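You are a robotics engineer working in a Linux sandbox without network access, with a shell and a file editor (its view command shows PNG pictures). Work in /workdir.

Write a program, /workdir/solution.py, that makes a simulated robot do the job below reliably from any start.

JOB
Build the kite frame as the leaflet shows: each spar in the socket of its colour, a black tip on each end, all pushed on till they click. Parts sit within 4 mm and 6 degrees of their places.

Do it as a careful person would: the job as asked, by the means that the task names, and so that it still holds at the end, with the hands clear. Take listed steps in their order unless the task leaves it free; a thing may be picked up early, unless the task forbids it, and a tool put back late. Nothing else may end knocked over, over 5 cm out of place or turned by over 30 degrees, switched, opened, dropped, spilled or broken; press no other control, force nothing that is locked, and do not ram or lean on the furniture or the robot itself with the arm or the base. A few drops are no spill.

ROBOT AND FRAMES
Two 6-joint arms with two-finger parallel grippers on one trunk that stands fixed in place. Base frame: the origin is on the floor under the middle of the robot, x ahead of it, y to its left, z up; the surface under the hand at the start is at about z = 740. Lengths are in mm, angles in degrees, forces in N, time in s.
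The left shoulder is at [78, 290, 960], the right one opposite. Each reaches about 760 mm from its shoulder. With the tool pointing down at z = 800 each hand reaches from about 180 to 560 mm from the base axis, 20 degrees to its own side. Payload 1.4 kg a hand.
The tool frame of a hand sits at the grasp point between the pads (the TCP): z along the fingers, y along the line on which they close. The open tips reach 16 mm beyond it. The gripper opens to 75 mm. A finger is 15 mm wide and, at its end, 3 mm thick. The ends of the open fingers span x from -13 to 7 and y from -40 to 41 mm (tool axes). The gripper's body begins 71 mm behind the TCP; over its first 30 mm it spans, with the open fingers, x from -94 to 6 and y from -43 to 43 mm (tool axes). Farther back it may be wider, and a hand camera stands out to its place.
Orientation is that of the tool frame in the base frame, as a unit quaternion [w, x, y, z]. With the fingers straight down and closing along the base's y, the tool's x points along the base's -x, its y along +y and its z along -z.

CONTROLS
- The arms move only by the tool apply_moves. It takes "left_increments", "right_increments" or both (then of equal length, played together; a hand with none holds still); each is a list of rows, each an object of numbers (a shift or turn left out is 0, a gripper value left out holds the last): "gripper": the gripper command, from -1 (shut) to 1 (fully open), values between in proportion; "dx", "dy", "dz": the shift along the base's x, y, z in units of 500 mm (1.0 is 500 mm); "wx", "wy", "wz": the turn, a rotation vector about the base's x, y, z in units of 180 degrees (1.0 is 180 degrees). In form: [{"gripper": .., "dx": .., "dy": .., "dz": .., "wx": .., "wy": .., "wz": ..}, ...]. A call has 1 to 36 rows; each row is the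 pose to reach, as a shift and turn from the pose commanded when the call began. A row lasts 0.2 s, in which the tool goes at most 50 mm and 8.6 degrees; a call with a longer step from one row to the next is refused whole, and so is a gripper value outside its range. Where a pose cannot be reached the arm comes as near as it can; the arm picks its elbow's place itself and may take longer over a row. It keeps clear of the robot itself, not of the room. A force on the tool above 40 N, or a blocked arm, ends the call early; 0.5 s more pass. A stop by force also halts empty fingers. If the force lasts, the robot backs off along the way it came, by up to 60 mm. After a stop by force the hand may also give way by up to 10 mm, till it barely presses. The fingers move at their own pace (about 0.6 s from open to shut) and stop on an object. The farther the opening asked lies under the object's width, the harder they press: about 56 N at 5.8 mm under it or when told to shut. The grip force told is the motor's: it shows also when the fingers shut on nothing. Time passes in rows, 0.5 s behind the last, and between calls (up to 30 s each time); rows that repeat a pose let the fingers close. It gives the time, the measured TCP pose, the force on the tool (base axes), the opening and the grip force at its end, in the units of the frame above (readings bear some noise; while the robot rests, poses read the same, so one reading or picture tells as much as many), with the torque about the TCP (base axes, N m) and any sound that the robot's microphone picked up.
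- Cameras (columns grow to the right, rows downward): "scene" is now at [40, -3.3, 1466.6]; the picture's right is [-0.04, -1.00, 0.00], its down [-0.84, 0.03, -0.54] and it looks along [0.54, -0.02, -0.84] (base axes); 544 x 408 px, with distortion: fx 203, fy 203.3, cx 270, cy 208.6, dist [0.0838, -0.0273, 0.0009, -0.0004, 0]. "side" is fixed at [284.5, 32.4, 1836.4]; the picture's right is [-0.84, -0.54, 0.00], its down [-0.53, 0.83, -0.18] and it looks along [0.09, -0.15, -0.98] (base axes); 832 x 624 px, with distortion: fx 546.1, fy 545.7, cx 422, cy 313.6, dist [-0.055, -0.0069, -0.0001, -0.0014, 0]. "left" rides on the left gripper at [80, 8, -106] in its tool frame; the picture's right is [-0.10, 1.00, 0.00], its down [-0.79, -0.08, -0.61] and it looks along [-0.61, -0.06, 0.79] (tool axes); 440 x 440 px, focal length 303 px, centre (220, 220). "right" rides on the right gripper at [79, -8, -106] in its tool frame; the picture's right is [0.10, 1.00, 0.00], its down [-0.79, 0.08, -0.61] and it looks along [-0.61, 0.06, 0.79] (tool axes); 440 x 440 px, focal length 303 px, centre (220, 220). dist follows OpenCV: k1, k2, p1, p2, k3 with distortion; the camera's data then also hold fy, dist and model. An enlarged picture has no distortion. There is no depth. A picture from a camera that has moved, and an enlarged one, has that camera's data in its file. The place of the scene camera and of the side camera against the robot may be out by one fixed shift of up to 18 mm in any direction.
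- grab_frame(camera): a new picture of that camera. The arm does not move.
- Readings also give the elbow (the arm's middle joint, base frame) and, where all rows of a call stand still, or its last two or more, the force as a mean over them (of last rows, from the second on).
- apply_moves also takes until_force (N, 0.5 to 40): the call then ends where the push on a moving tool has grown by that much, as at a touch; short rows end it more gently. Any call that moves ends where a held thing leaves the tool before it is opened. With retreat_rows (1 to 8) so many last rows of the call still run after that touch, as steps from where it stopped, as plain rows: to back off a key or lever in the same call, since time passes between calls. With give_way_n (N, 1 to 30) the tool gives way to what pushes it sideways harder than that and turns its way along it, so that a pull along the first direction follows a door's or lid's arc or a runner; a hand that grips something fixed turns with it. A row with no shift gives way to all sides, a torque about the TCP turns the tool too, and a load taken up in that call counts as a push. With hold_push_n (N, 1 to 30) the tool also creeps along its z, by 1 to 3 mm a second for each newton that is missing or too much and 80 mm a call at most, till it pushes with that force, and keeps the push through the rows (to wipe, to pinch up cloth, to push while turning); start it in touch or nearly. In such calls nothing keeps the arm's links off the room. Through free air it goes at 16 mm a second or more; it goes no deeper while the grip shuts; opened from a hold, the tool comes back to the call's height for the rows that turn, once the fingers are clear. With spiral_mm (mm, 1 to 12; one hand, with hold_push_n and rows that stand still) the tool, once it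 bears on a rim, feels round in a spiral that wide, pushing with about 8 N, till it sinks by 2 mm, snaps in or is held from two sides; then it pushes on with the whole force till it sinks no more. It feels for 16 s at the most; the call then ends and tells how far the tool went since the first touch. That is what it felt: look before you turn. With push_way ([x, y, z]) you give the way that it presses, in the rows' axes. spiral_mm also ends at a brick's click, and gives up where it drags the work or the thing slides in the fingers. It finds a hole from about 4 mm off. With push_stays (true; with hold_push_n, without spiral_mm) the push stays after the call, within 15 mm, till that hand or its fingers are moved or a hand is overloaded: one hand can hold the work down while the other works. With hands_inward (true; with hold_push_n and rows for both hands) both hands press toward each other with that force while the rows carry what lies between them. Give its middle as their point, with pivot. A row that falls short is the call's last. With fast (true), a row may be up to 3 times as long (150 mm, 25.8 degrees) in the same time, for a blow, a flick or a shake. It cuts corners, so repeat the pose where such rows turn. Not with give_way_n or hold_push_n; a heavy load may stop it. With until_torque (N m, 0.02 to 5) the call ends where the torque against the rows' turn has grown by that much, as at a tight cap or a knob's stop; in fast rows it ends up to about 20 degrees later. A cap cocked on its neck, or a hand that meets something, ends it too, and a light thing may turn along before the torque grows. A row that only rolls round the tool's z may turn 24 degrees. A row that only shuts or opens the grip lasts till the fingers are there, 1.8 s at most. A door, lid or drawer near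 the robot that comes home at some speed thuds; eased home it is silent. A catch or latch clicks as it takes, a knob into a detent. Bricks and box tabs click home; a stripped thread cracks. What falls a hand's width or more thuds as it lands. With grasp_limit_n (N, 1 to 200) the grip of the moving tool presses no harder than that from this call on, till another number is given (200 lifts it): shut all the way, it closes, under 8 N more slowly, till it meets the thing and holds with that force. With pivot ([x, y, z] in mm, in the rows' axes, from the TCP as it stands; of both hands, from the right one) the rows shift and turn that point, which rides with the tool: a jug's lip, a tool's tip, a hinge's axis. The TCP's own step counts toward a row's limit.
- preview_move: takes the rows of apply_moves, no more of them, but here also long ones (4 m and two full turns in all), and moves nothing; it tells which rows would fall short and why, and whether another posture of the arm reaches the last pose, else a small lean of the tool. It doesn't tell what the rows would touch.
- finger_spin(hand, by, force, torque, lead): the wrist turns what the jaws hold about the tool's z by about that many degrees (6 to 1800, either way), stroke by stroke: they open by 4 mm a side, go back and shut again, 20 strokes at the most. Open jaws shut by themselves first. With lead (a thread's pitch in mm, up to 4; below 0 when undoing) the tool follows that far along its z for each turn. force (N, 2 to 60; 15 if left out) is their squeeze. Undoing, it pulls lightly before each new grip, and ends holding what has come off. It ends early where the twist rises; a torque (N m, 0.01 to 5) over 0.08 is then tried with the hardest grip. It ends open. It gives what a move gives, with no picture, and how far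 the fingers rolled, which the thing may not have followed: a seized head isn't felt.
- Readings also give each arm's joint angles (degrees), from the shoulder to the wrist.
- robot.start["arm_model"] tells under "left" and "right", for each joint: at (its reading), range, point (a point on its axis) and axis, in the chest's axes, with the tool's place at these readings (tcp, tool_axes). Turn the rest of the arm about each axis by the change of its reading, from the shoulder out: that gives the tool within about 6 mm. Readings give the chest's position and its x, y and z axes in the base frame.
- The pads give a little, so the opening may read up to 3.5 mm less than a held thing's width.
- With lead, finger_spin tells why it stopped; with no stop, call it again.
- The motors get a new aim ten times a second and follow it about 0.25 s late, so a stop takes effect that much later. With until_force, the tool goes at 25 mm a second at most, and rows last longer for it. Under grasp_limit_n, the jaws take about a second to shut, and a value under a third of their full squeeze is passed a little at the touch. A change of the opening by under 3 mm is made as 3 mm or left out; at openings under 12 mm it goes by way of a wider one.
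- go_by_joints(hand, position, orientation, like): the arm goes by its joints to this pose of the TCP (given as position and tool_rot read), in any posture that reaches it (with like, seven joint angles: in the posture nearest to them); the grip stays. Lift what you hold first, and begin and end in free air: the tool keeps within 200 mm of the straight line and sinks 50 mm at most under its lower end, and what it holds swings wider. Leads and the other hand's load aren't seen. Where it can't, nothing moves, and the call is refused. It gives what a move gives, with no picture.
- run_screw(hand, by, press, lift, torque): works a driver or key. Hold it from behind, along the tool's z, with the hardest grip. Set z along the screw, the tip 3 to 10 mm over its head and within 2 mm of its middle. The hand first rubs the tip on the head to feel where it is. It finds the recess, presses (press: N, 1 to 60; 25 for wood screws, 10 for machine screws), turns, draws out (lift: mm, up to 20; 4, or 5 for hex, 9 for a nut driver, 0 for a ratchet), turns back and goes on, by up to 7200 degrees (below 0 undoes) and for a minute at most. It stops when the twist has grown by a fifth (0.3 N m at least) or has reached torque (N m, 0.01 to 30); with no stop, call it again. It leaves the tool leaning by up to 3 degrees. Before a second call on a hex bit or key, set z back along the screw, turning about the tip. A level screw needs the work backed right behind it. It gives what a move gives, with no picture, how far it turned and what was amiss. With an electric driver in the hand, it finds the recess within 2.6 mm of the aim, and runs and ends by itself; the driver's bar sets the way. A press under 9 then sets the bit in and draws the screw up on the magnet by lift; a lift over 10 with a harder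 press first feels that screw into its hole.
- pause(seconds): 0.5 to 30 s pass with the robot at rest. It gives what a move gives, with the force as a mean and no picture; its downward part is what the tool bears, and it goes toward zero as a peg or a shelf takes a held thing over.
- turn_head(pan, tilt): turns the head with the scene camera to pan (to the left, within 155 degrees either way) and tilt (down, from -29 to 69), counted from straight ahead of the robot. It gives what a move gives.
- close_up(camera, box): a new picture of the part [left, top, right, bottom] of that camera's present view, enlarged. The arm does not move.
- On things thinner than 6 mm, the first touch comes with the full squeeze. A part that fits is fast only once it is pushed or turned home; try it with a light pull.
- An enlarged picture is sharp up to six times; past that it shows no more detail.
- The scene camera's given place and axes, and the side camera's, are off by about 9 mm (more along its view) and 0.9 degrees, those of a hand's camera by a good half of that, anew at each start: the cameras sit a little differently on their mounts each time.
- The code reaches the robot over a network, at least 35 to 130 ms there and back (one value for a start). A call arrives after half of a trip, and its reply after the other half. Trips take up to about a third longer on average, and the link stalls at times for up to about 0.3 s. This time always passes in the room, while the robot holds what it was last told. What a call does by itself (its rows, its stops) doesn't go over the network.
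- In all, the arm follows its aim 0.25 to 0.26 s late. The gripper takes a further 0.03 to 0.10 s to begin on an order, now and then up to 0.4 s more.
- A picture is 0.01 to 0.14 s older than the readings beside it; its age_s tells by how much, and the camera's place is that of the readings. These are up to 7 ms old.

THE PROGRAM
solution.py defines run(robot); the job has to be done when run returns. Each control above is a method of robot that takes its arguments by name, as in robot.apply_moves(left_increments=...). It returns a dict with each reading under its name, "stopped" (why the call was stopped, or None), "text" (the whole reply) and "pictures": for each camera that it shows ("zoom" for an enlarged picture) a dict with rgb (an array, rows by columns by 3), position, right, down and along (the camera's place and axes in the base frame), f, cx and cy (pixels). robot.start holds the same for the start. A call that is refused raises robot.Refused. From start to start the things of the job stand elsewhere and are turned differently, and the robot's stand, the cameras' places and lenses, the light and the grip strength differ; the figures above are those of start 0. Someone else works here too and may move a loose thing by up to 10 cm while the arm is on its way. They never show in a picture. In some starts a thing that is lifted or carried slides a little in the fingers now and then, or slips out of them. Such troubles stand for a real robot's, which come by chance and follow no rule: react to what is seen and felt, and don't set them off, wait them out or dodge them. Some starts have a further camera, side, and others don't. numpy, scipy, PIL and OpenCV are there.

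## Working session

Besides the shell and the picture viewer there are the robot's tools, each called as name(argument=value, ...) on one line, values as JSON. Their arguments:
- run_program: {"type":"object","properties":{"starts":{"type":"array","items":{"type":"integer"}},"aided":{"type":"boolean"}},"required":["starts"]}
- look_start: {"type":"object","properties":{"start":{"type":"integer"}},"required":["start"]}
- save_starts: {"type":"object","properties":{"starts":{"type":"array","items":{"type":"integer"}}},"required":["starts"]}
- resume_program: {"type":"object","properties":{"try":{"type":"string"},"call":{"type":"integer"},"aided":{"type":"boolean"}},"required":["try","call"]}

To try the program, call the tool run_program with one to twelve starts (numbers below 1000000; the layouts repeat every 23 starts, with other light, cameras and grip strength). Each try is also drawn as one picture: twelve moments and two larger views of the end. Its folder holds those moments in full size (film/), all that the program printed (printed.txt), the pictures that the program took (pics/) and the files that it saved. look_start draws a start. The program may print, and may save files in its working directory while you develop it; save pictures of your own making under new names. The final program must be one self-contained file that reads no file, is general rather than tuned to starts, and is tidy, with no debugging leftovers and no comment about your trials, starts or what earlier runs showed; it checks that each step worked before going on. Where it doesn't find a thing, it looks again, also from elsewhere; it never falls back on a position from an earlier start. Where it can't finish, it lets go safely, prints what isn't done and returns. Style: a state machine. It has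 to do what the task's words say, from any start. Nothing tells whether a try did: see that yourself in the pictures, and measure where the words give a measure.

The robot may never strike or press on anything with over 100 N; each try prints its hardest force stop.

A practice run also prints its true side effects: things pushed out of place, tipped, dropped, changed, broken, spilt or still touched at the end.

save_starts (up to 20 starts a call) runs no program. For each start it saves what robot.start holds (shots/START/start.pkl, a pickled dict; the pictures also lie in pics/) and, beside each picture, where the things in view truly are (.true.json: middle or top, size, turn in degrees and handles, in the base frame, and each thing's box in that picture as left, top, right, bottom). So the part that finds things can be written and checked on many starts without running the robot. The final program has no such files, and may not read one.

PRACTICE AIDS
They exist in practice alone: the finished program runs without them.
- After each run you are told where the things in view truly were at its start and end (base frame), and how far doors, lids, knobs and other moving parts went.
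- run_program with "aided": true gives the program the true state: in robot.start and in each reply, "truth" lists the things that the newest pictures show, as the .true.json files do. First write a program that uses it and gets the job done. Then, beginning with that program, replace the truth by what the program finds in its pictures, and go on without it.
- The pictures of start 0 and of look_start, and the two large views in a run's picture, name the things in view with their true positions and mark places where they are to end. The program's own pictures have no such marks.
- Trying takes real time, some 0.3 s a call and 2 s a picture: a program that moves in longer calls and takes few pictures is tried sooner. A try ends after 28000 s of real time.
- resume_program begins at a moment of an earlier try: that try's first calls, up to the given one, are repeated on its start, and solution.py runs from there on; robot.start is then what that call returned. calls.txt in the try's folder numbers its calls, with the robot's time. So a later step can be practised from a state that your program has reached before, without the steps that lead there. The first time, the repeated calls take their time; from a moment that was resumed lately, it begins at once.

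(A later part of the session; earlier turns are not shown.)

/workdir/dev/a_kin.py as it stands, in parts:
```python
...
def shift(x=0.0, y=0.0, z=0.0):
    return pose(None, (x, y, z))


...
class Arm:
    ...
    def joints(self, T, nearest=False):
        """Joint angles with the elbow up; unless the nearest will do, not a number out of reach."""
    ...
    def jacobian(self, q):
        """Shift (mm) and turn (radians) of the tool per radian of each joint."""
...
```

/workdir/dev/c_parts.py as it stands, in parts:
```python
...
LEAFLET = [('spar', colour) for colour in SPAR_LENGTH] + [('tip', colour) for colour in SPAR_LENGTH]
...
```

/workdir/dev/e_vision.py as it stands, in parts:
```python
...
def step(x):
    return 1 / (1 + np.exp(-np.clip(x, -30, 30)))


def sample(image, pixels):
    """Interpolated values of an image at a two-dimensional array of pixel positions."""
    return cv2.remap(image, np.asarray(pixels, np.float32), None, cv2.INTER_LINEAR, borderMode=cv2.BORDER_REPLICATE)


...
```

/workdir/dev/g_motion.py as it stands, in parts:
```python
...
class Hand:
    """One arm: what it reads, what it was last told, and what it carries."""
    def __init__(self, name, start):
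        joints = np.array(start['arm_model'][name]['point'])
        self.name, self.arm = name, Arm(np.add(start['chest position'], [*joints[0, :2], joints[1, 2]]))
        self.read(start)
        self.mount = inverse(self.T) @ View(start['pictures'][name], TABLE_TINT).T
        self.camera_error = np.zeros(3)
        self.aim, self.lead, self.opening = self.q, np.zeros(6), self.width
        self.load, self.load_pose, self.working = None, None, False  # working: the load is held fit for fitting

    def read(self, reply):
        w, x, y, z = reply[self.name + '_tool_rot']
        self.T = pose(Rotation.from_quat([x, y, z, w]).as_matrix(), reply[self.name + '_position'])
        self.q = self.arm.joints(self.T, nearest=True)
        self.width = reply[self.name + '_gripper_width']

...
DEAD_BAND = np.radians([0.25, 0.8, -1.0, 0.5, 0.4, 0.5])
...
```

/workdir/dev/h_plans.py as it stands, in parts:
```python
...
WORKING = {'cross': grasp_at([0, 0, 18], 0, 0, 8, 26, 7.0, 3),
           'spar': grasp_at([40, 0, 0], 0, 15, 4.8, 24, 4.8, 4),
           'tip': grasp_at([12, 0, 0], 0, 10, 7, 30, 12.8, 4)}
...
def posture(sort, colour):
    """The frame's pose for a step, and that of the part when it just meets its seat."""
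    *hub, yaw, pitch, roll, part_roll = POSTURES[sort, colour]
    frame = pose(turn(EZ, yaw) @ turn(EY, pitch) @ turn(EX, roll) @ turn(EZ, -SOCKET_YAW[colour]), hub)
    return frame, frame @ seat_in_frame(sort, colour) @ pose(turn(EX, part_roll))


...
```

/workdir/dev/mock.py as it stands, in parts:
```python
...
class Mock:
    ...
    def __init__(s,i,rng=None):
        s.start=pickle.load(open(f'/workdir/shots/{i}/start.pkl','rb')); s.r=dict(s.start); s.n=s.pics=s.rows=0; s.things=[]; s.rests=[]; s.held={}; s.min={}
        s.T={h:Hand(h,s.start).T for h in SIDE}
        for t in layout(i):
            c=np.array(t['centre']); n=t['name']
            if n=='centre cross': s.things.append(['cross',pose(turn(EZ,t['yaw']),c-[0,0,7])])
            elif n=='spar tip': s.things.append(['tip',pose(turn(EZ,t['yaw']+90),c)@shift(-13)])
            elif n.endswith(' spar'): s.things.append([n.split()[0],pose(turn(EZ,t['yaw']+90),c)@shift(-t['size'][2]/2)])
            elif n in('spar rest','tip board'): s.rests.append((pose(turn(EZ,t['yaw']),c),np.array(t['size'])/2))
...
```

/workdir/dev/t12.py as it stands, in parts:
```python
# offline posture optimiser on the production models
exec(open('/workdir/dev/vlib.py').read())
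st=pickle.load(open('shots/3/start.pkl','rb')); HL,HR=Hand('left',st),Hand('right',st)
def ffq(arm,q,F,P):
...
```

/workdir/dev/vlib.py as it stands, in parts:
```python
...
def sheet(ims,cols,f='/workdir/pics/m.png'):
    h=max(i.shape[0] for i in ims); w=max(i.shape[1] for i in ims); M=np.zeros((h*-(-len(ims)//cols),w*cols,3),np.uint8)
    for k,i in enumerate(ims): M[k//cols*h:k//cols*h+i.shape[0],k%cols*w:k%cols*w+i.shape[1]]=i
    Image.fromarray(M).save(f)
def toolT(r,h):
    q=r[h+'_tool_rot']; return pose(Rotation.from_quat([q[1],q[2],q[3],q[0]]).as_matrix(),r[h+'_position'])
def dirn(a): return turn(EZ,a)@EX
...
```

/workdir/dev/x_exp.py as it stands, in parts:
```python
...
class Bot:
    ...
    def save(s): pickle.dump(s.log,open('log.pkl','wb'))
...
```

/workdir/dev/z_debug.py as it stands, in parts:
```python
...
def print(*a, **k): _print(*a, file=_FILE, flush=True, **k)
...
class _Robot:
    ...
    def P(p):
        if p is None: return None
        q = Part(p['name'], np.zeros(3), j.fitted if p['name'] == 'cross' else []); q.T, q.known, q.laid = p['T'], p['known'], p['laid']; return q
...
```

View /workdir/runs/027_start14/film.png

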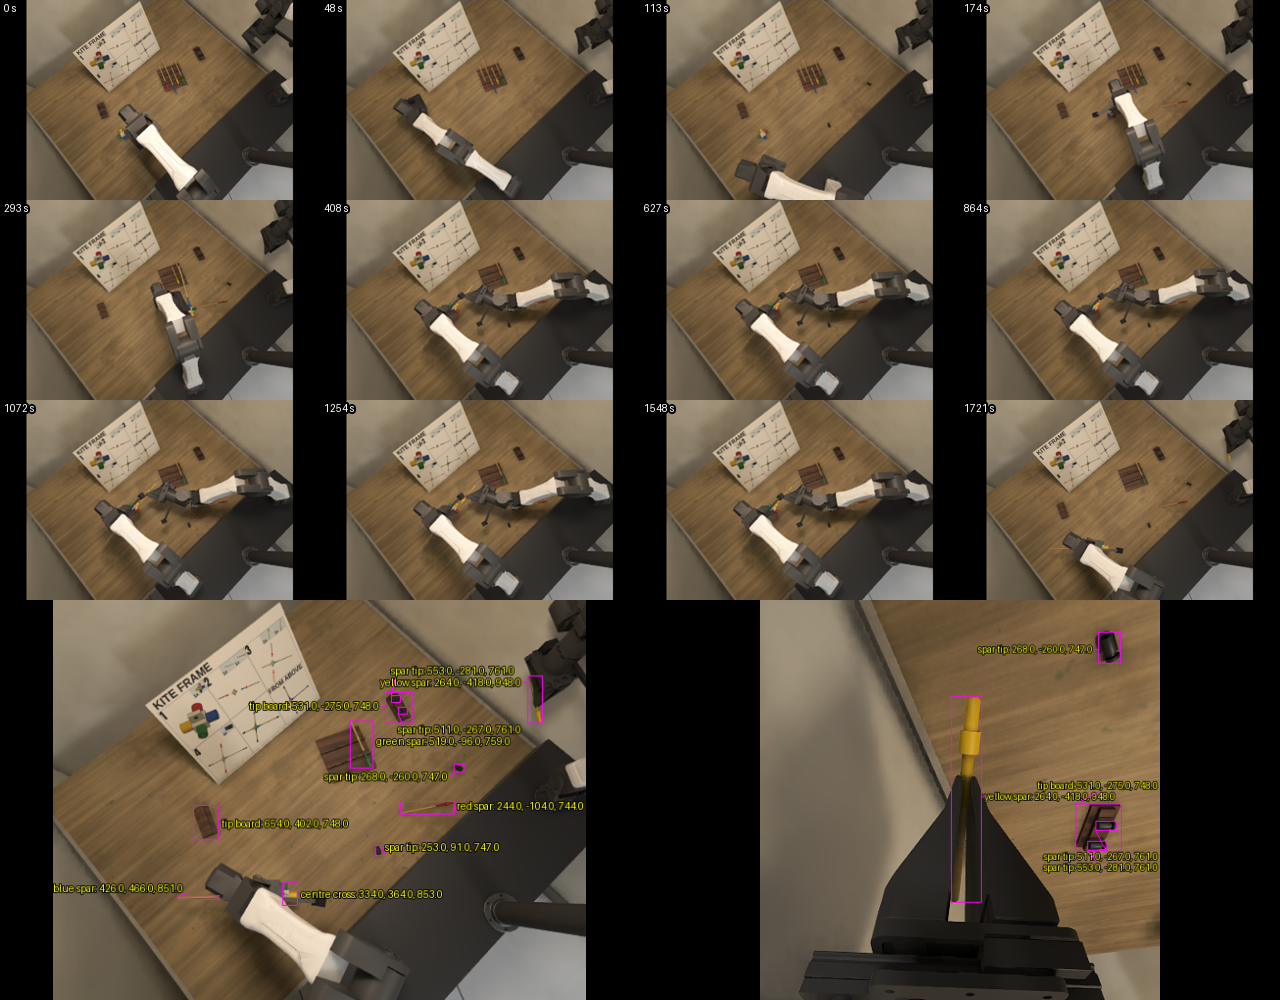

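```bash
cd /workdir; python3 - <<'E'
from PIL import Image
a=Image.open('runs/027_start14/film/03_174s.png').convert('RGB'); print(a.size)
b=Image.open('shots/14/pics/000_scene.png').convert('RGB').resize((832,624))
M=Image.new('RGB',(a.size[0]+832,max(a.size[1],624))); M.paste(a,(0,0)); M.paste(b,(a.size[0],0)); M.save('pics/m.png')
E
ls shots; ls shots/14/pics
```

```text
(640, 400)
0
1
10
11
12
13
14
15
16
17
18
19
2
20
21
22
3
4
5
6
7
8
9
000_left.json
000_left.png
000_left.true.json
000_right.json
000_right.png
000_right.true.json
000_scene.json
000_scene.png
000_scene.true.json
000_side.json
000_side.png
000_side.true.json
```

View /workdir/pics/m.png

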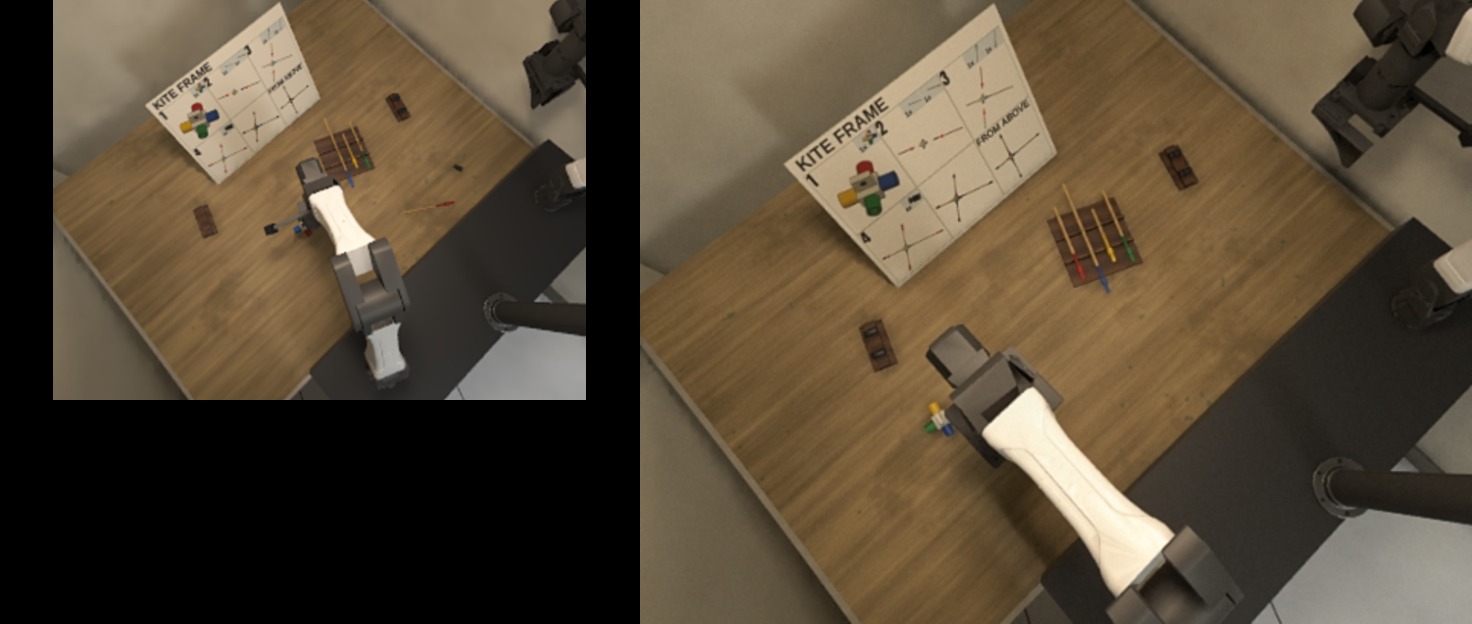

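```bash
cd /workdir; export OMP_NUM_THREADS=1 OPENBLAS_NUM_THREADS=1; cat > dev/t26.py <<'E'
exec(open('/workdir/dev/vlib.py').read())
xs=np.arange(1100,0,-5.); ys=np.arange(900,-900,-5.); P=np.dstack([*np.meshgrid(xs,ys,indexing='ij'),np.full((len(xs),len(ys)),740.)])
ims=[]
for i in range(23):
    st=pickle.load(open(f'shots/{i}/start.pkl','rb')); im=np.zeros(P.shape,np.uint8)
    for cam in ('side','scene'):
        if cam not in st['pictures']: continue
        p=st['pictures'][cam]; R=np.column_stack([p['right'],p['down'],p['along']]); c=((P-p['position'])@R).reshape(-1,3)
        K=np.array([[p['f'],0,p['cx']],[0,p.get('fy',p['f']),p['cy']],[0,0,1]]); d=np.array(p.get('dist',[0]*5),float)
        if p.get('model','')=='fisheye' or len(d)==4: px=cv2.fisheye.projectPoints(c[None],np.zeros(3),np.zeros(3),K,d[:4])[0].reshape(P.shape[:2]+(2,))
        else: px=cv2.projectPoints(c,np.zeros(3),np.zeros(3),K,d)[0].reshape(P.shape[:2]+(2,))
        h,w=p['rgb'].shape[:2]; c=c.reshape(P.shape); ok=(px[...,0]>0)&(px[...,0]<w-1)&(px[...,1]>0)&(px[...,1]<h-1)&(c[...,2]>0)&(np.hypot(c[...,0],c[...,1])<1.7*c[...,2])
        im[ok]=sample(np.ascontiguousarray(p['rgb']),px)[ok]
    im=((im/255)**.7*255).astype(np.uint8)
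    for y,col in ((600,(0,255,255)),(-600,(0,255,255)),(500,(255,0,255)),(-500,(255,0,255))): im[::3,int((900-y)/5)]=col
    for x in (200,700): im[int((1100-x)/5),::3]=(0,255,0)
    cv2.putText(im,str(i),(3,14),0,.5,(255,255,255),1); ims.append(im)
sheet(ims,5)
E
python3 dev/t26.py
```

```text
(no output)
```

View /workdir/pics/m.png

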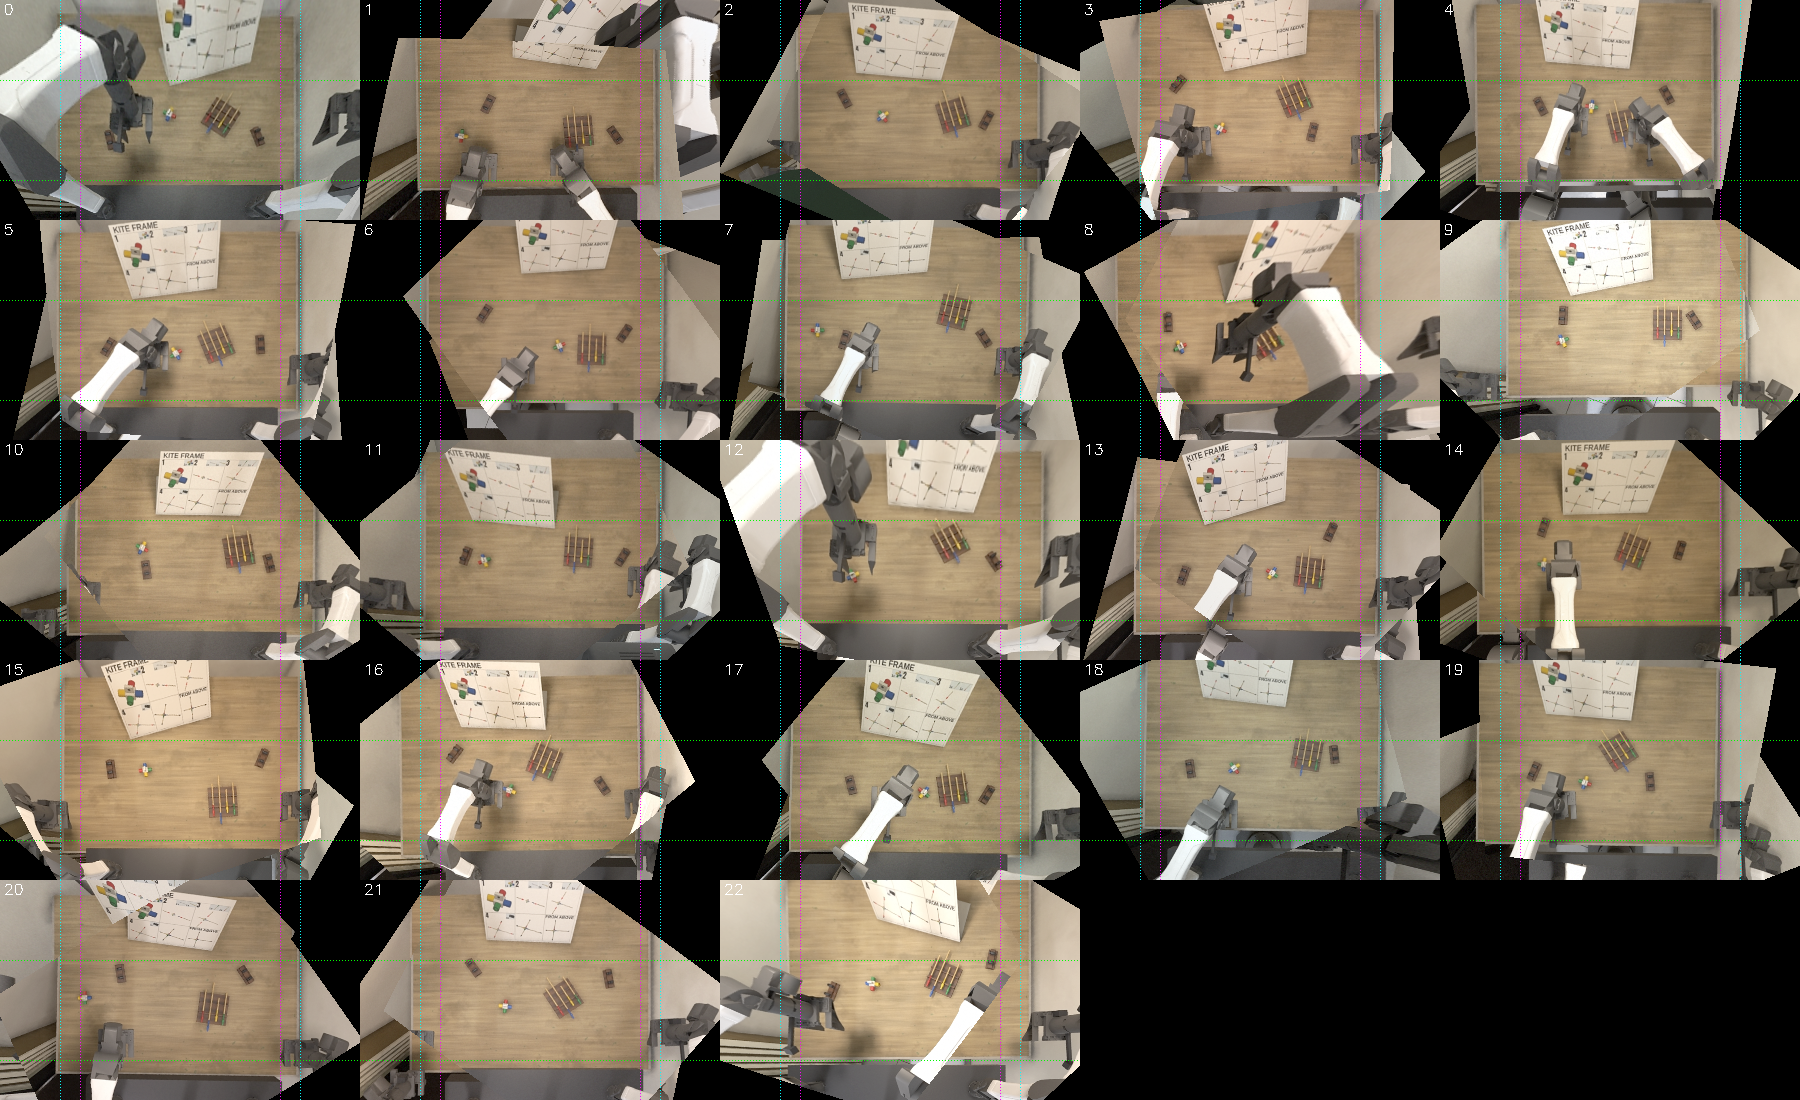

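```bash
cd /workdir; export OMP_NUM_THREADS=1 OPENBLAS_NUM_THREADS=1; cat > dev/t25.py <<'E'
exec(open('/workdir/dev/vlib.py').read())
st=pickle.load(open('shots/3/start.pkl','rb')); HL,HR=Hand('left',st),Hand('right',st)
def rep(step):
    F,P=posture(*step); s=''
    for h,T,d in ((HR,P@WORKING[step[0]].T,-18),(HL,F@WORKING['cross'].T,18)):
        q=h.arm.joints(T); J=h.arm.jacobian(q); dq=h.arm.joints(shift(*(d*P[:3,0]))@T)-q
        Jp=P[:3,:3].T@(J[:3]+np.cross(J[3:].T,P[:3,3]-T[:3,3]).T); db=abs(DEAD_BAND); E=Jp*-np.clip(dq,-db,db)
        s+=f" | {h.name} dq {np.degrees(dq).round(1)} err {E.sum(1).round(1)} rms {np.sqrt((E[1:]**2).sum()):.1f}"
    print(step,s)
for s in LEAFLET: rep(s)
E
python3 dev/t25.py
```

```text
('spar', 'blue')  | right dq [ 2.4 -1.5  3.  -2.9  1.4  2.4] err [ 2.4  0.3 -1.8] rms 8.7 | left dq [-0.3  3.2 -5.8  2.2  0.  -0.6] err [-1.9  1.8 -0.3] rms 5.7
('spar', 'yellow')  | right dq [ 1.3  2.8 -4.9  2.2  1.3  0.2] err [3.6 2.6 0.6] rms 13.2 | left dq [-2.4 -0.4 -0.3  0.1 -0.2 -2.5] err [-1.9 -3.5  1.3] rms 3.7
('spar', 'green')  | right dq [ 2.6 -0.   1.3 -1.9  2.1  1.5] err [ 3.   5.  -1.4] rms 8.1 | left dq [-1.   3.4 -6.4  2.9 -0.1 -1. ] err [-2.2  2.   0.6] rms 8.0
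('spar', 'red')  | right dq [ 2.1 -2.4  4.  -3.   1.2  2.3] err [ 2.8  0.3 -1.1] rms 7.7 | left dq [ 0.2  3.7 -5.1  1.8  0.   0.3] err [-3.5 -0.2  1. ] rms 7.2
('tip', 'blue')  | right dq [ 2.5 -1.   2.2 -1.9  1.6  2. ] err [ 1.9  0.2 -2.4] rms 10.2 | left dq [-1.   3.3 -5.3  2.  -0.1 -1. ] err [-2.5  1.1  1.9] rms 11.5
('tip', 'yellow')  | right dq [ 1.3  3.1 -4.   1.   1.3  0.2] err [4.  1.2 0.8] rms 11.8 | left dq [-2.8 -0.9 -0.   0.  -0.8 -2.8] err [-1.8 -3.6  0.4] rms 5.2
('tip', 'green')  | right dq [ 2.2 -1.1  2.6 -2.2  1.6  1.6] err [ 2.1 -0.8 -2.4] rms 10.5 | left dq [-1.1  3.3 -4.7  1.3 -0.1 -1.1] err [-2.9  0.8  1.3] rms 9.8
('tip', 'red')  | right dq [ 1.3 -2.9  5.4 -3.4  0.7  1.4] err [ 2.8 -0.8 -0.9] rms 7.3 | left dq [ 0.4  3.8 -7.1  3.5  0.2  0.4] err [-2.4  1.3  1.9] rms 11.8
```

```bash
cd /workdir/dev; ls; wc -l *.py | tail -60; cat build.sh
```

```text
a_kin.py
b_body.py
base0.py
build.sh
c_parts.py
cands.pkl
d_shapes.py
e1.py
e2.py
e3.py
e4.py
e5.py
e6.py
e7.py
e8.py
e9.py
e_vision.py
f_calib.py
f_find.py
g_motion.py
h_plans.py
k_job.py
kin0.py
l_fit.py
last.sh
lg.sh
mock.py
mont.py
t1.py
t10.py
t11.py
t12.py
t13.py
t14.py
t15.py
t16.py
t17.py
t18.py
t19.py
t2.py
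t20.py
t21.py
t22.py
t23.py
t24.py
t25.py
t26.py
t3.py
t4.py
t5.py
t6.py
t7.py
t8.py
t9.py
vlib.py
x_exp.py
z_debug.py
   167 a_kin.py
    43 b_body.py
    48 base0.py
    63 c_parts.py
    97 d_shapes.py
    30 e1.py
    39 e2.py
    37 e3.py
     8 e4.py
    23 e5.py
    52 e6.py
    32 e7.py
     7 e8.py
    13 e9.py
   227 e_vision.py
    30 f_calib.py
    87 f_find.py
   231 g_motion.py
   132 h_plans.py
   305 k_job.py
    15 kin0.py
   185 l_fit.py
    64 mock.py
    13 mont.py
    20 t1.py
    10 t10.py
     9 t11.py
    65 t12.py
    10 t13.py
    21 t14.py
    23 t15.py
    11 t16.py
     8 t17.py
    12 t18.py
    14 t19.py
    25 t2.py
    31 t20.py
    17 t21.py
    33 t22.py
    27 t23.py
    13 t24.py
    10 t25.py
    18 t26.py
    45 t3.py
    18 t4.py
    23 t5.py
    26 t6.py
    83 t7.py
    21 t8.py
    13 t9.py
    58 vlib.py
    62 x_exp.py
    85 z_debug.py
  2759 total
#!/bin/bash
# usage: build.sh [final | extra.py]
cd /workdir/dev
cat a_kin.py b_body.py c_parts.py d_shapes.py e_vision.py f_calib.py f_find.py g_motion.py h_plans.py k_job.py l_fit.py > ../solution.py
if [ "$1" != final ]; then cat z_debug.py $1 >> ../solution.py; fi
python3 -m py_compile ../solution.py && wc -l ../solution.py
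```

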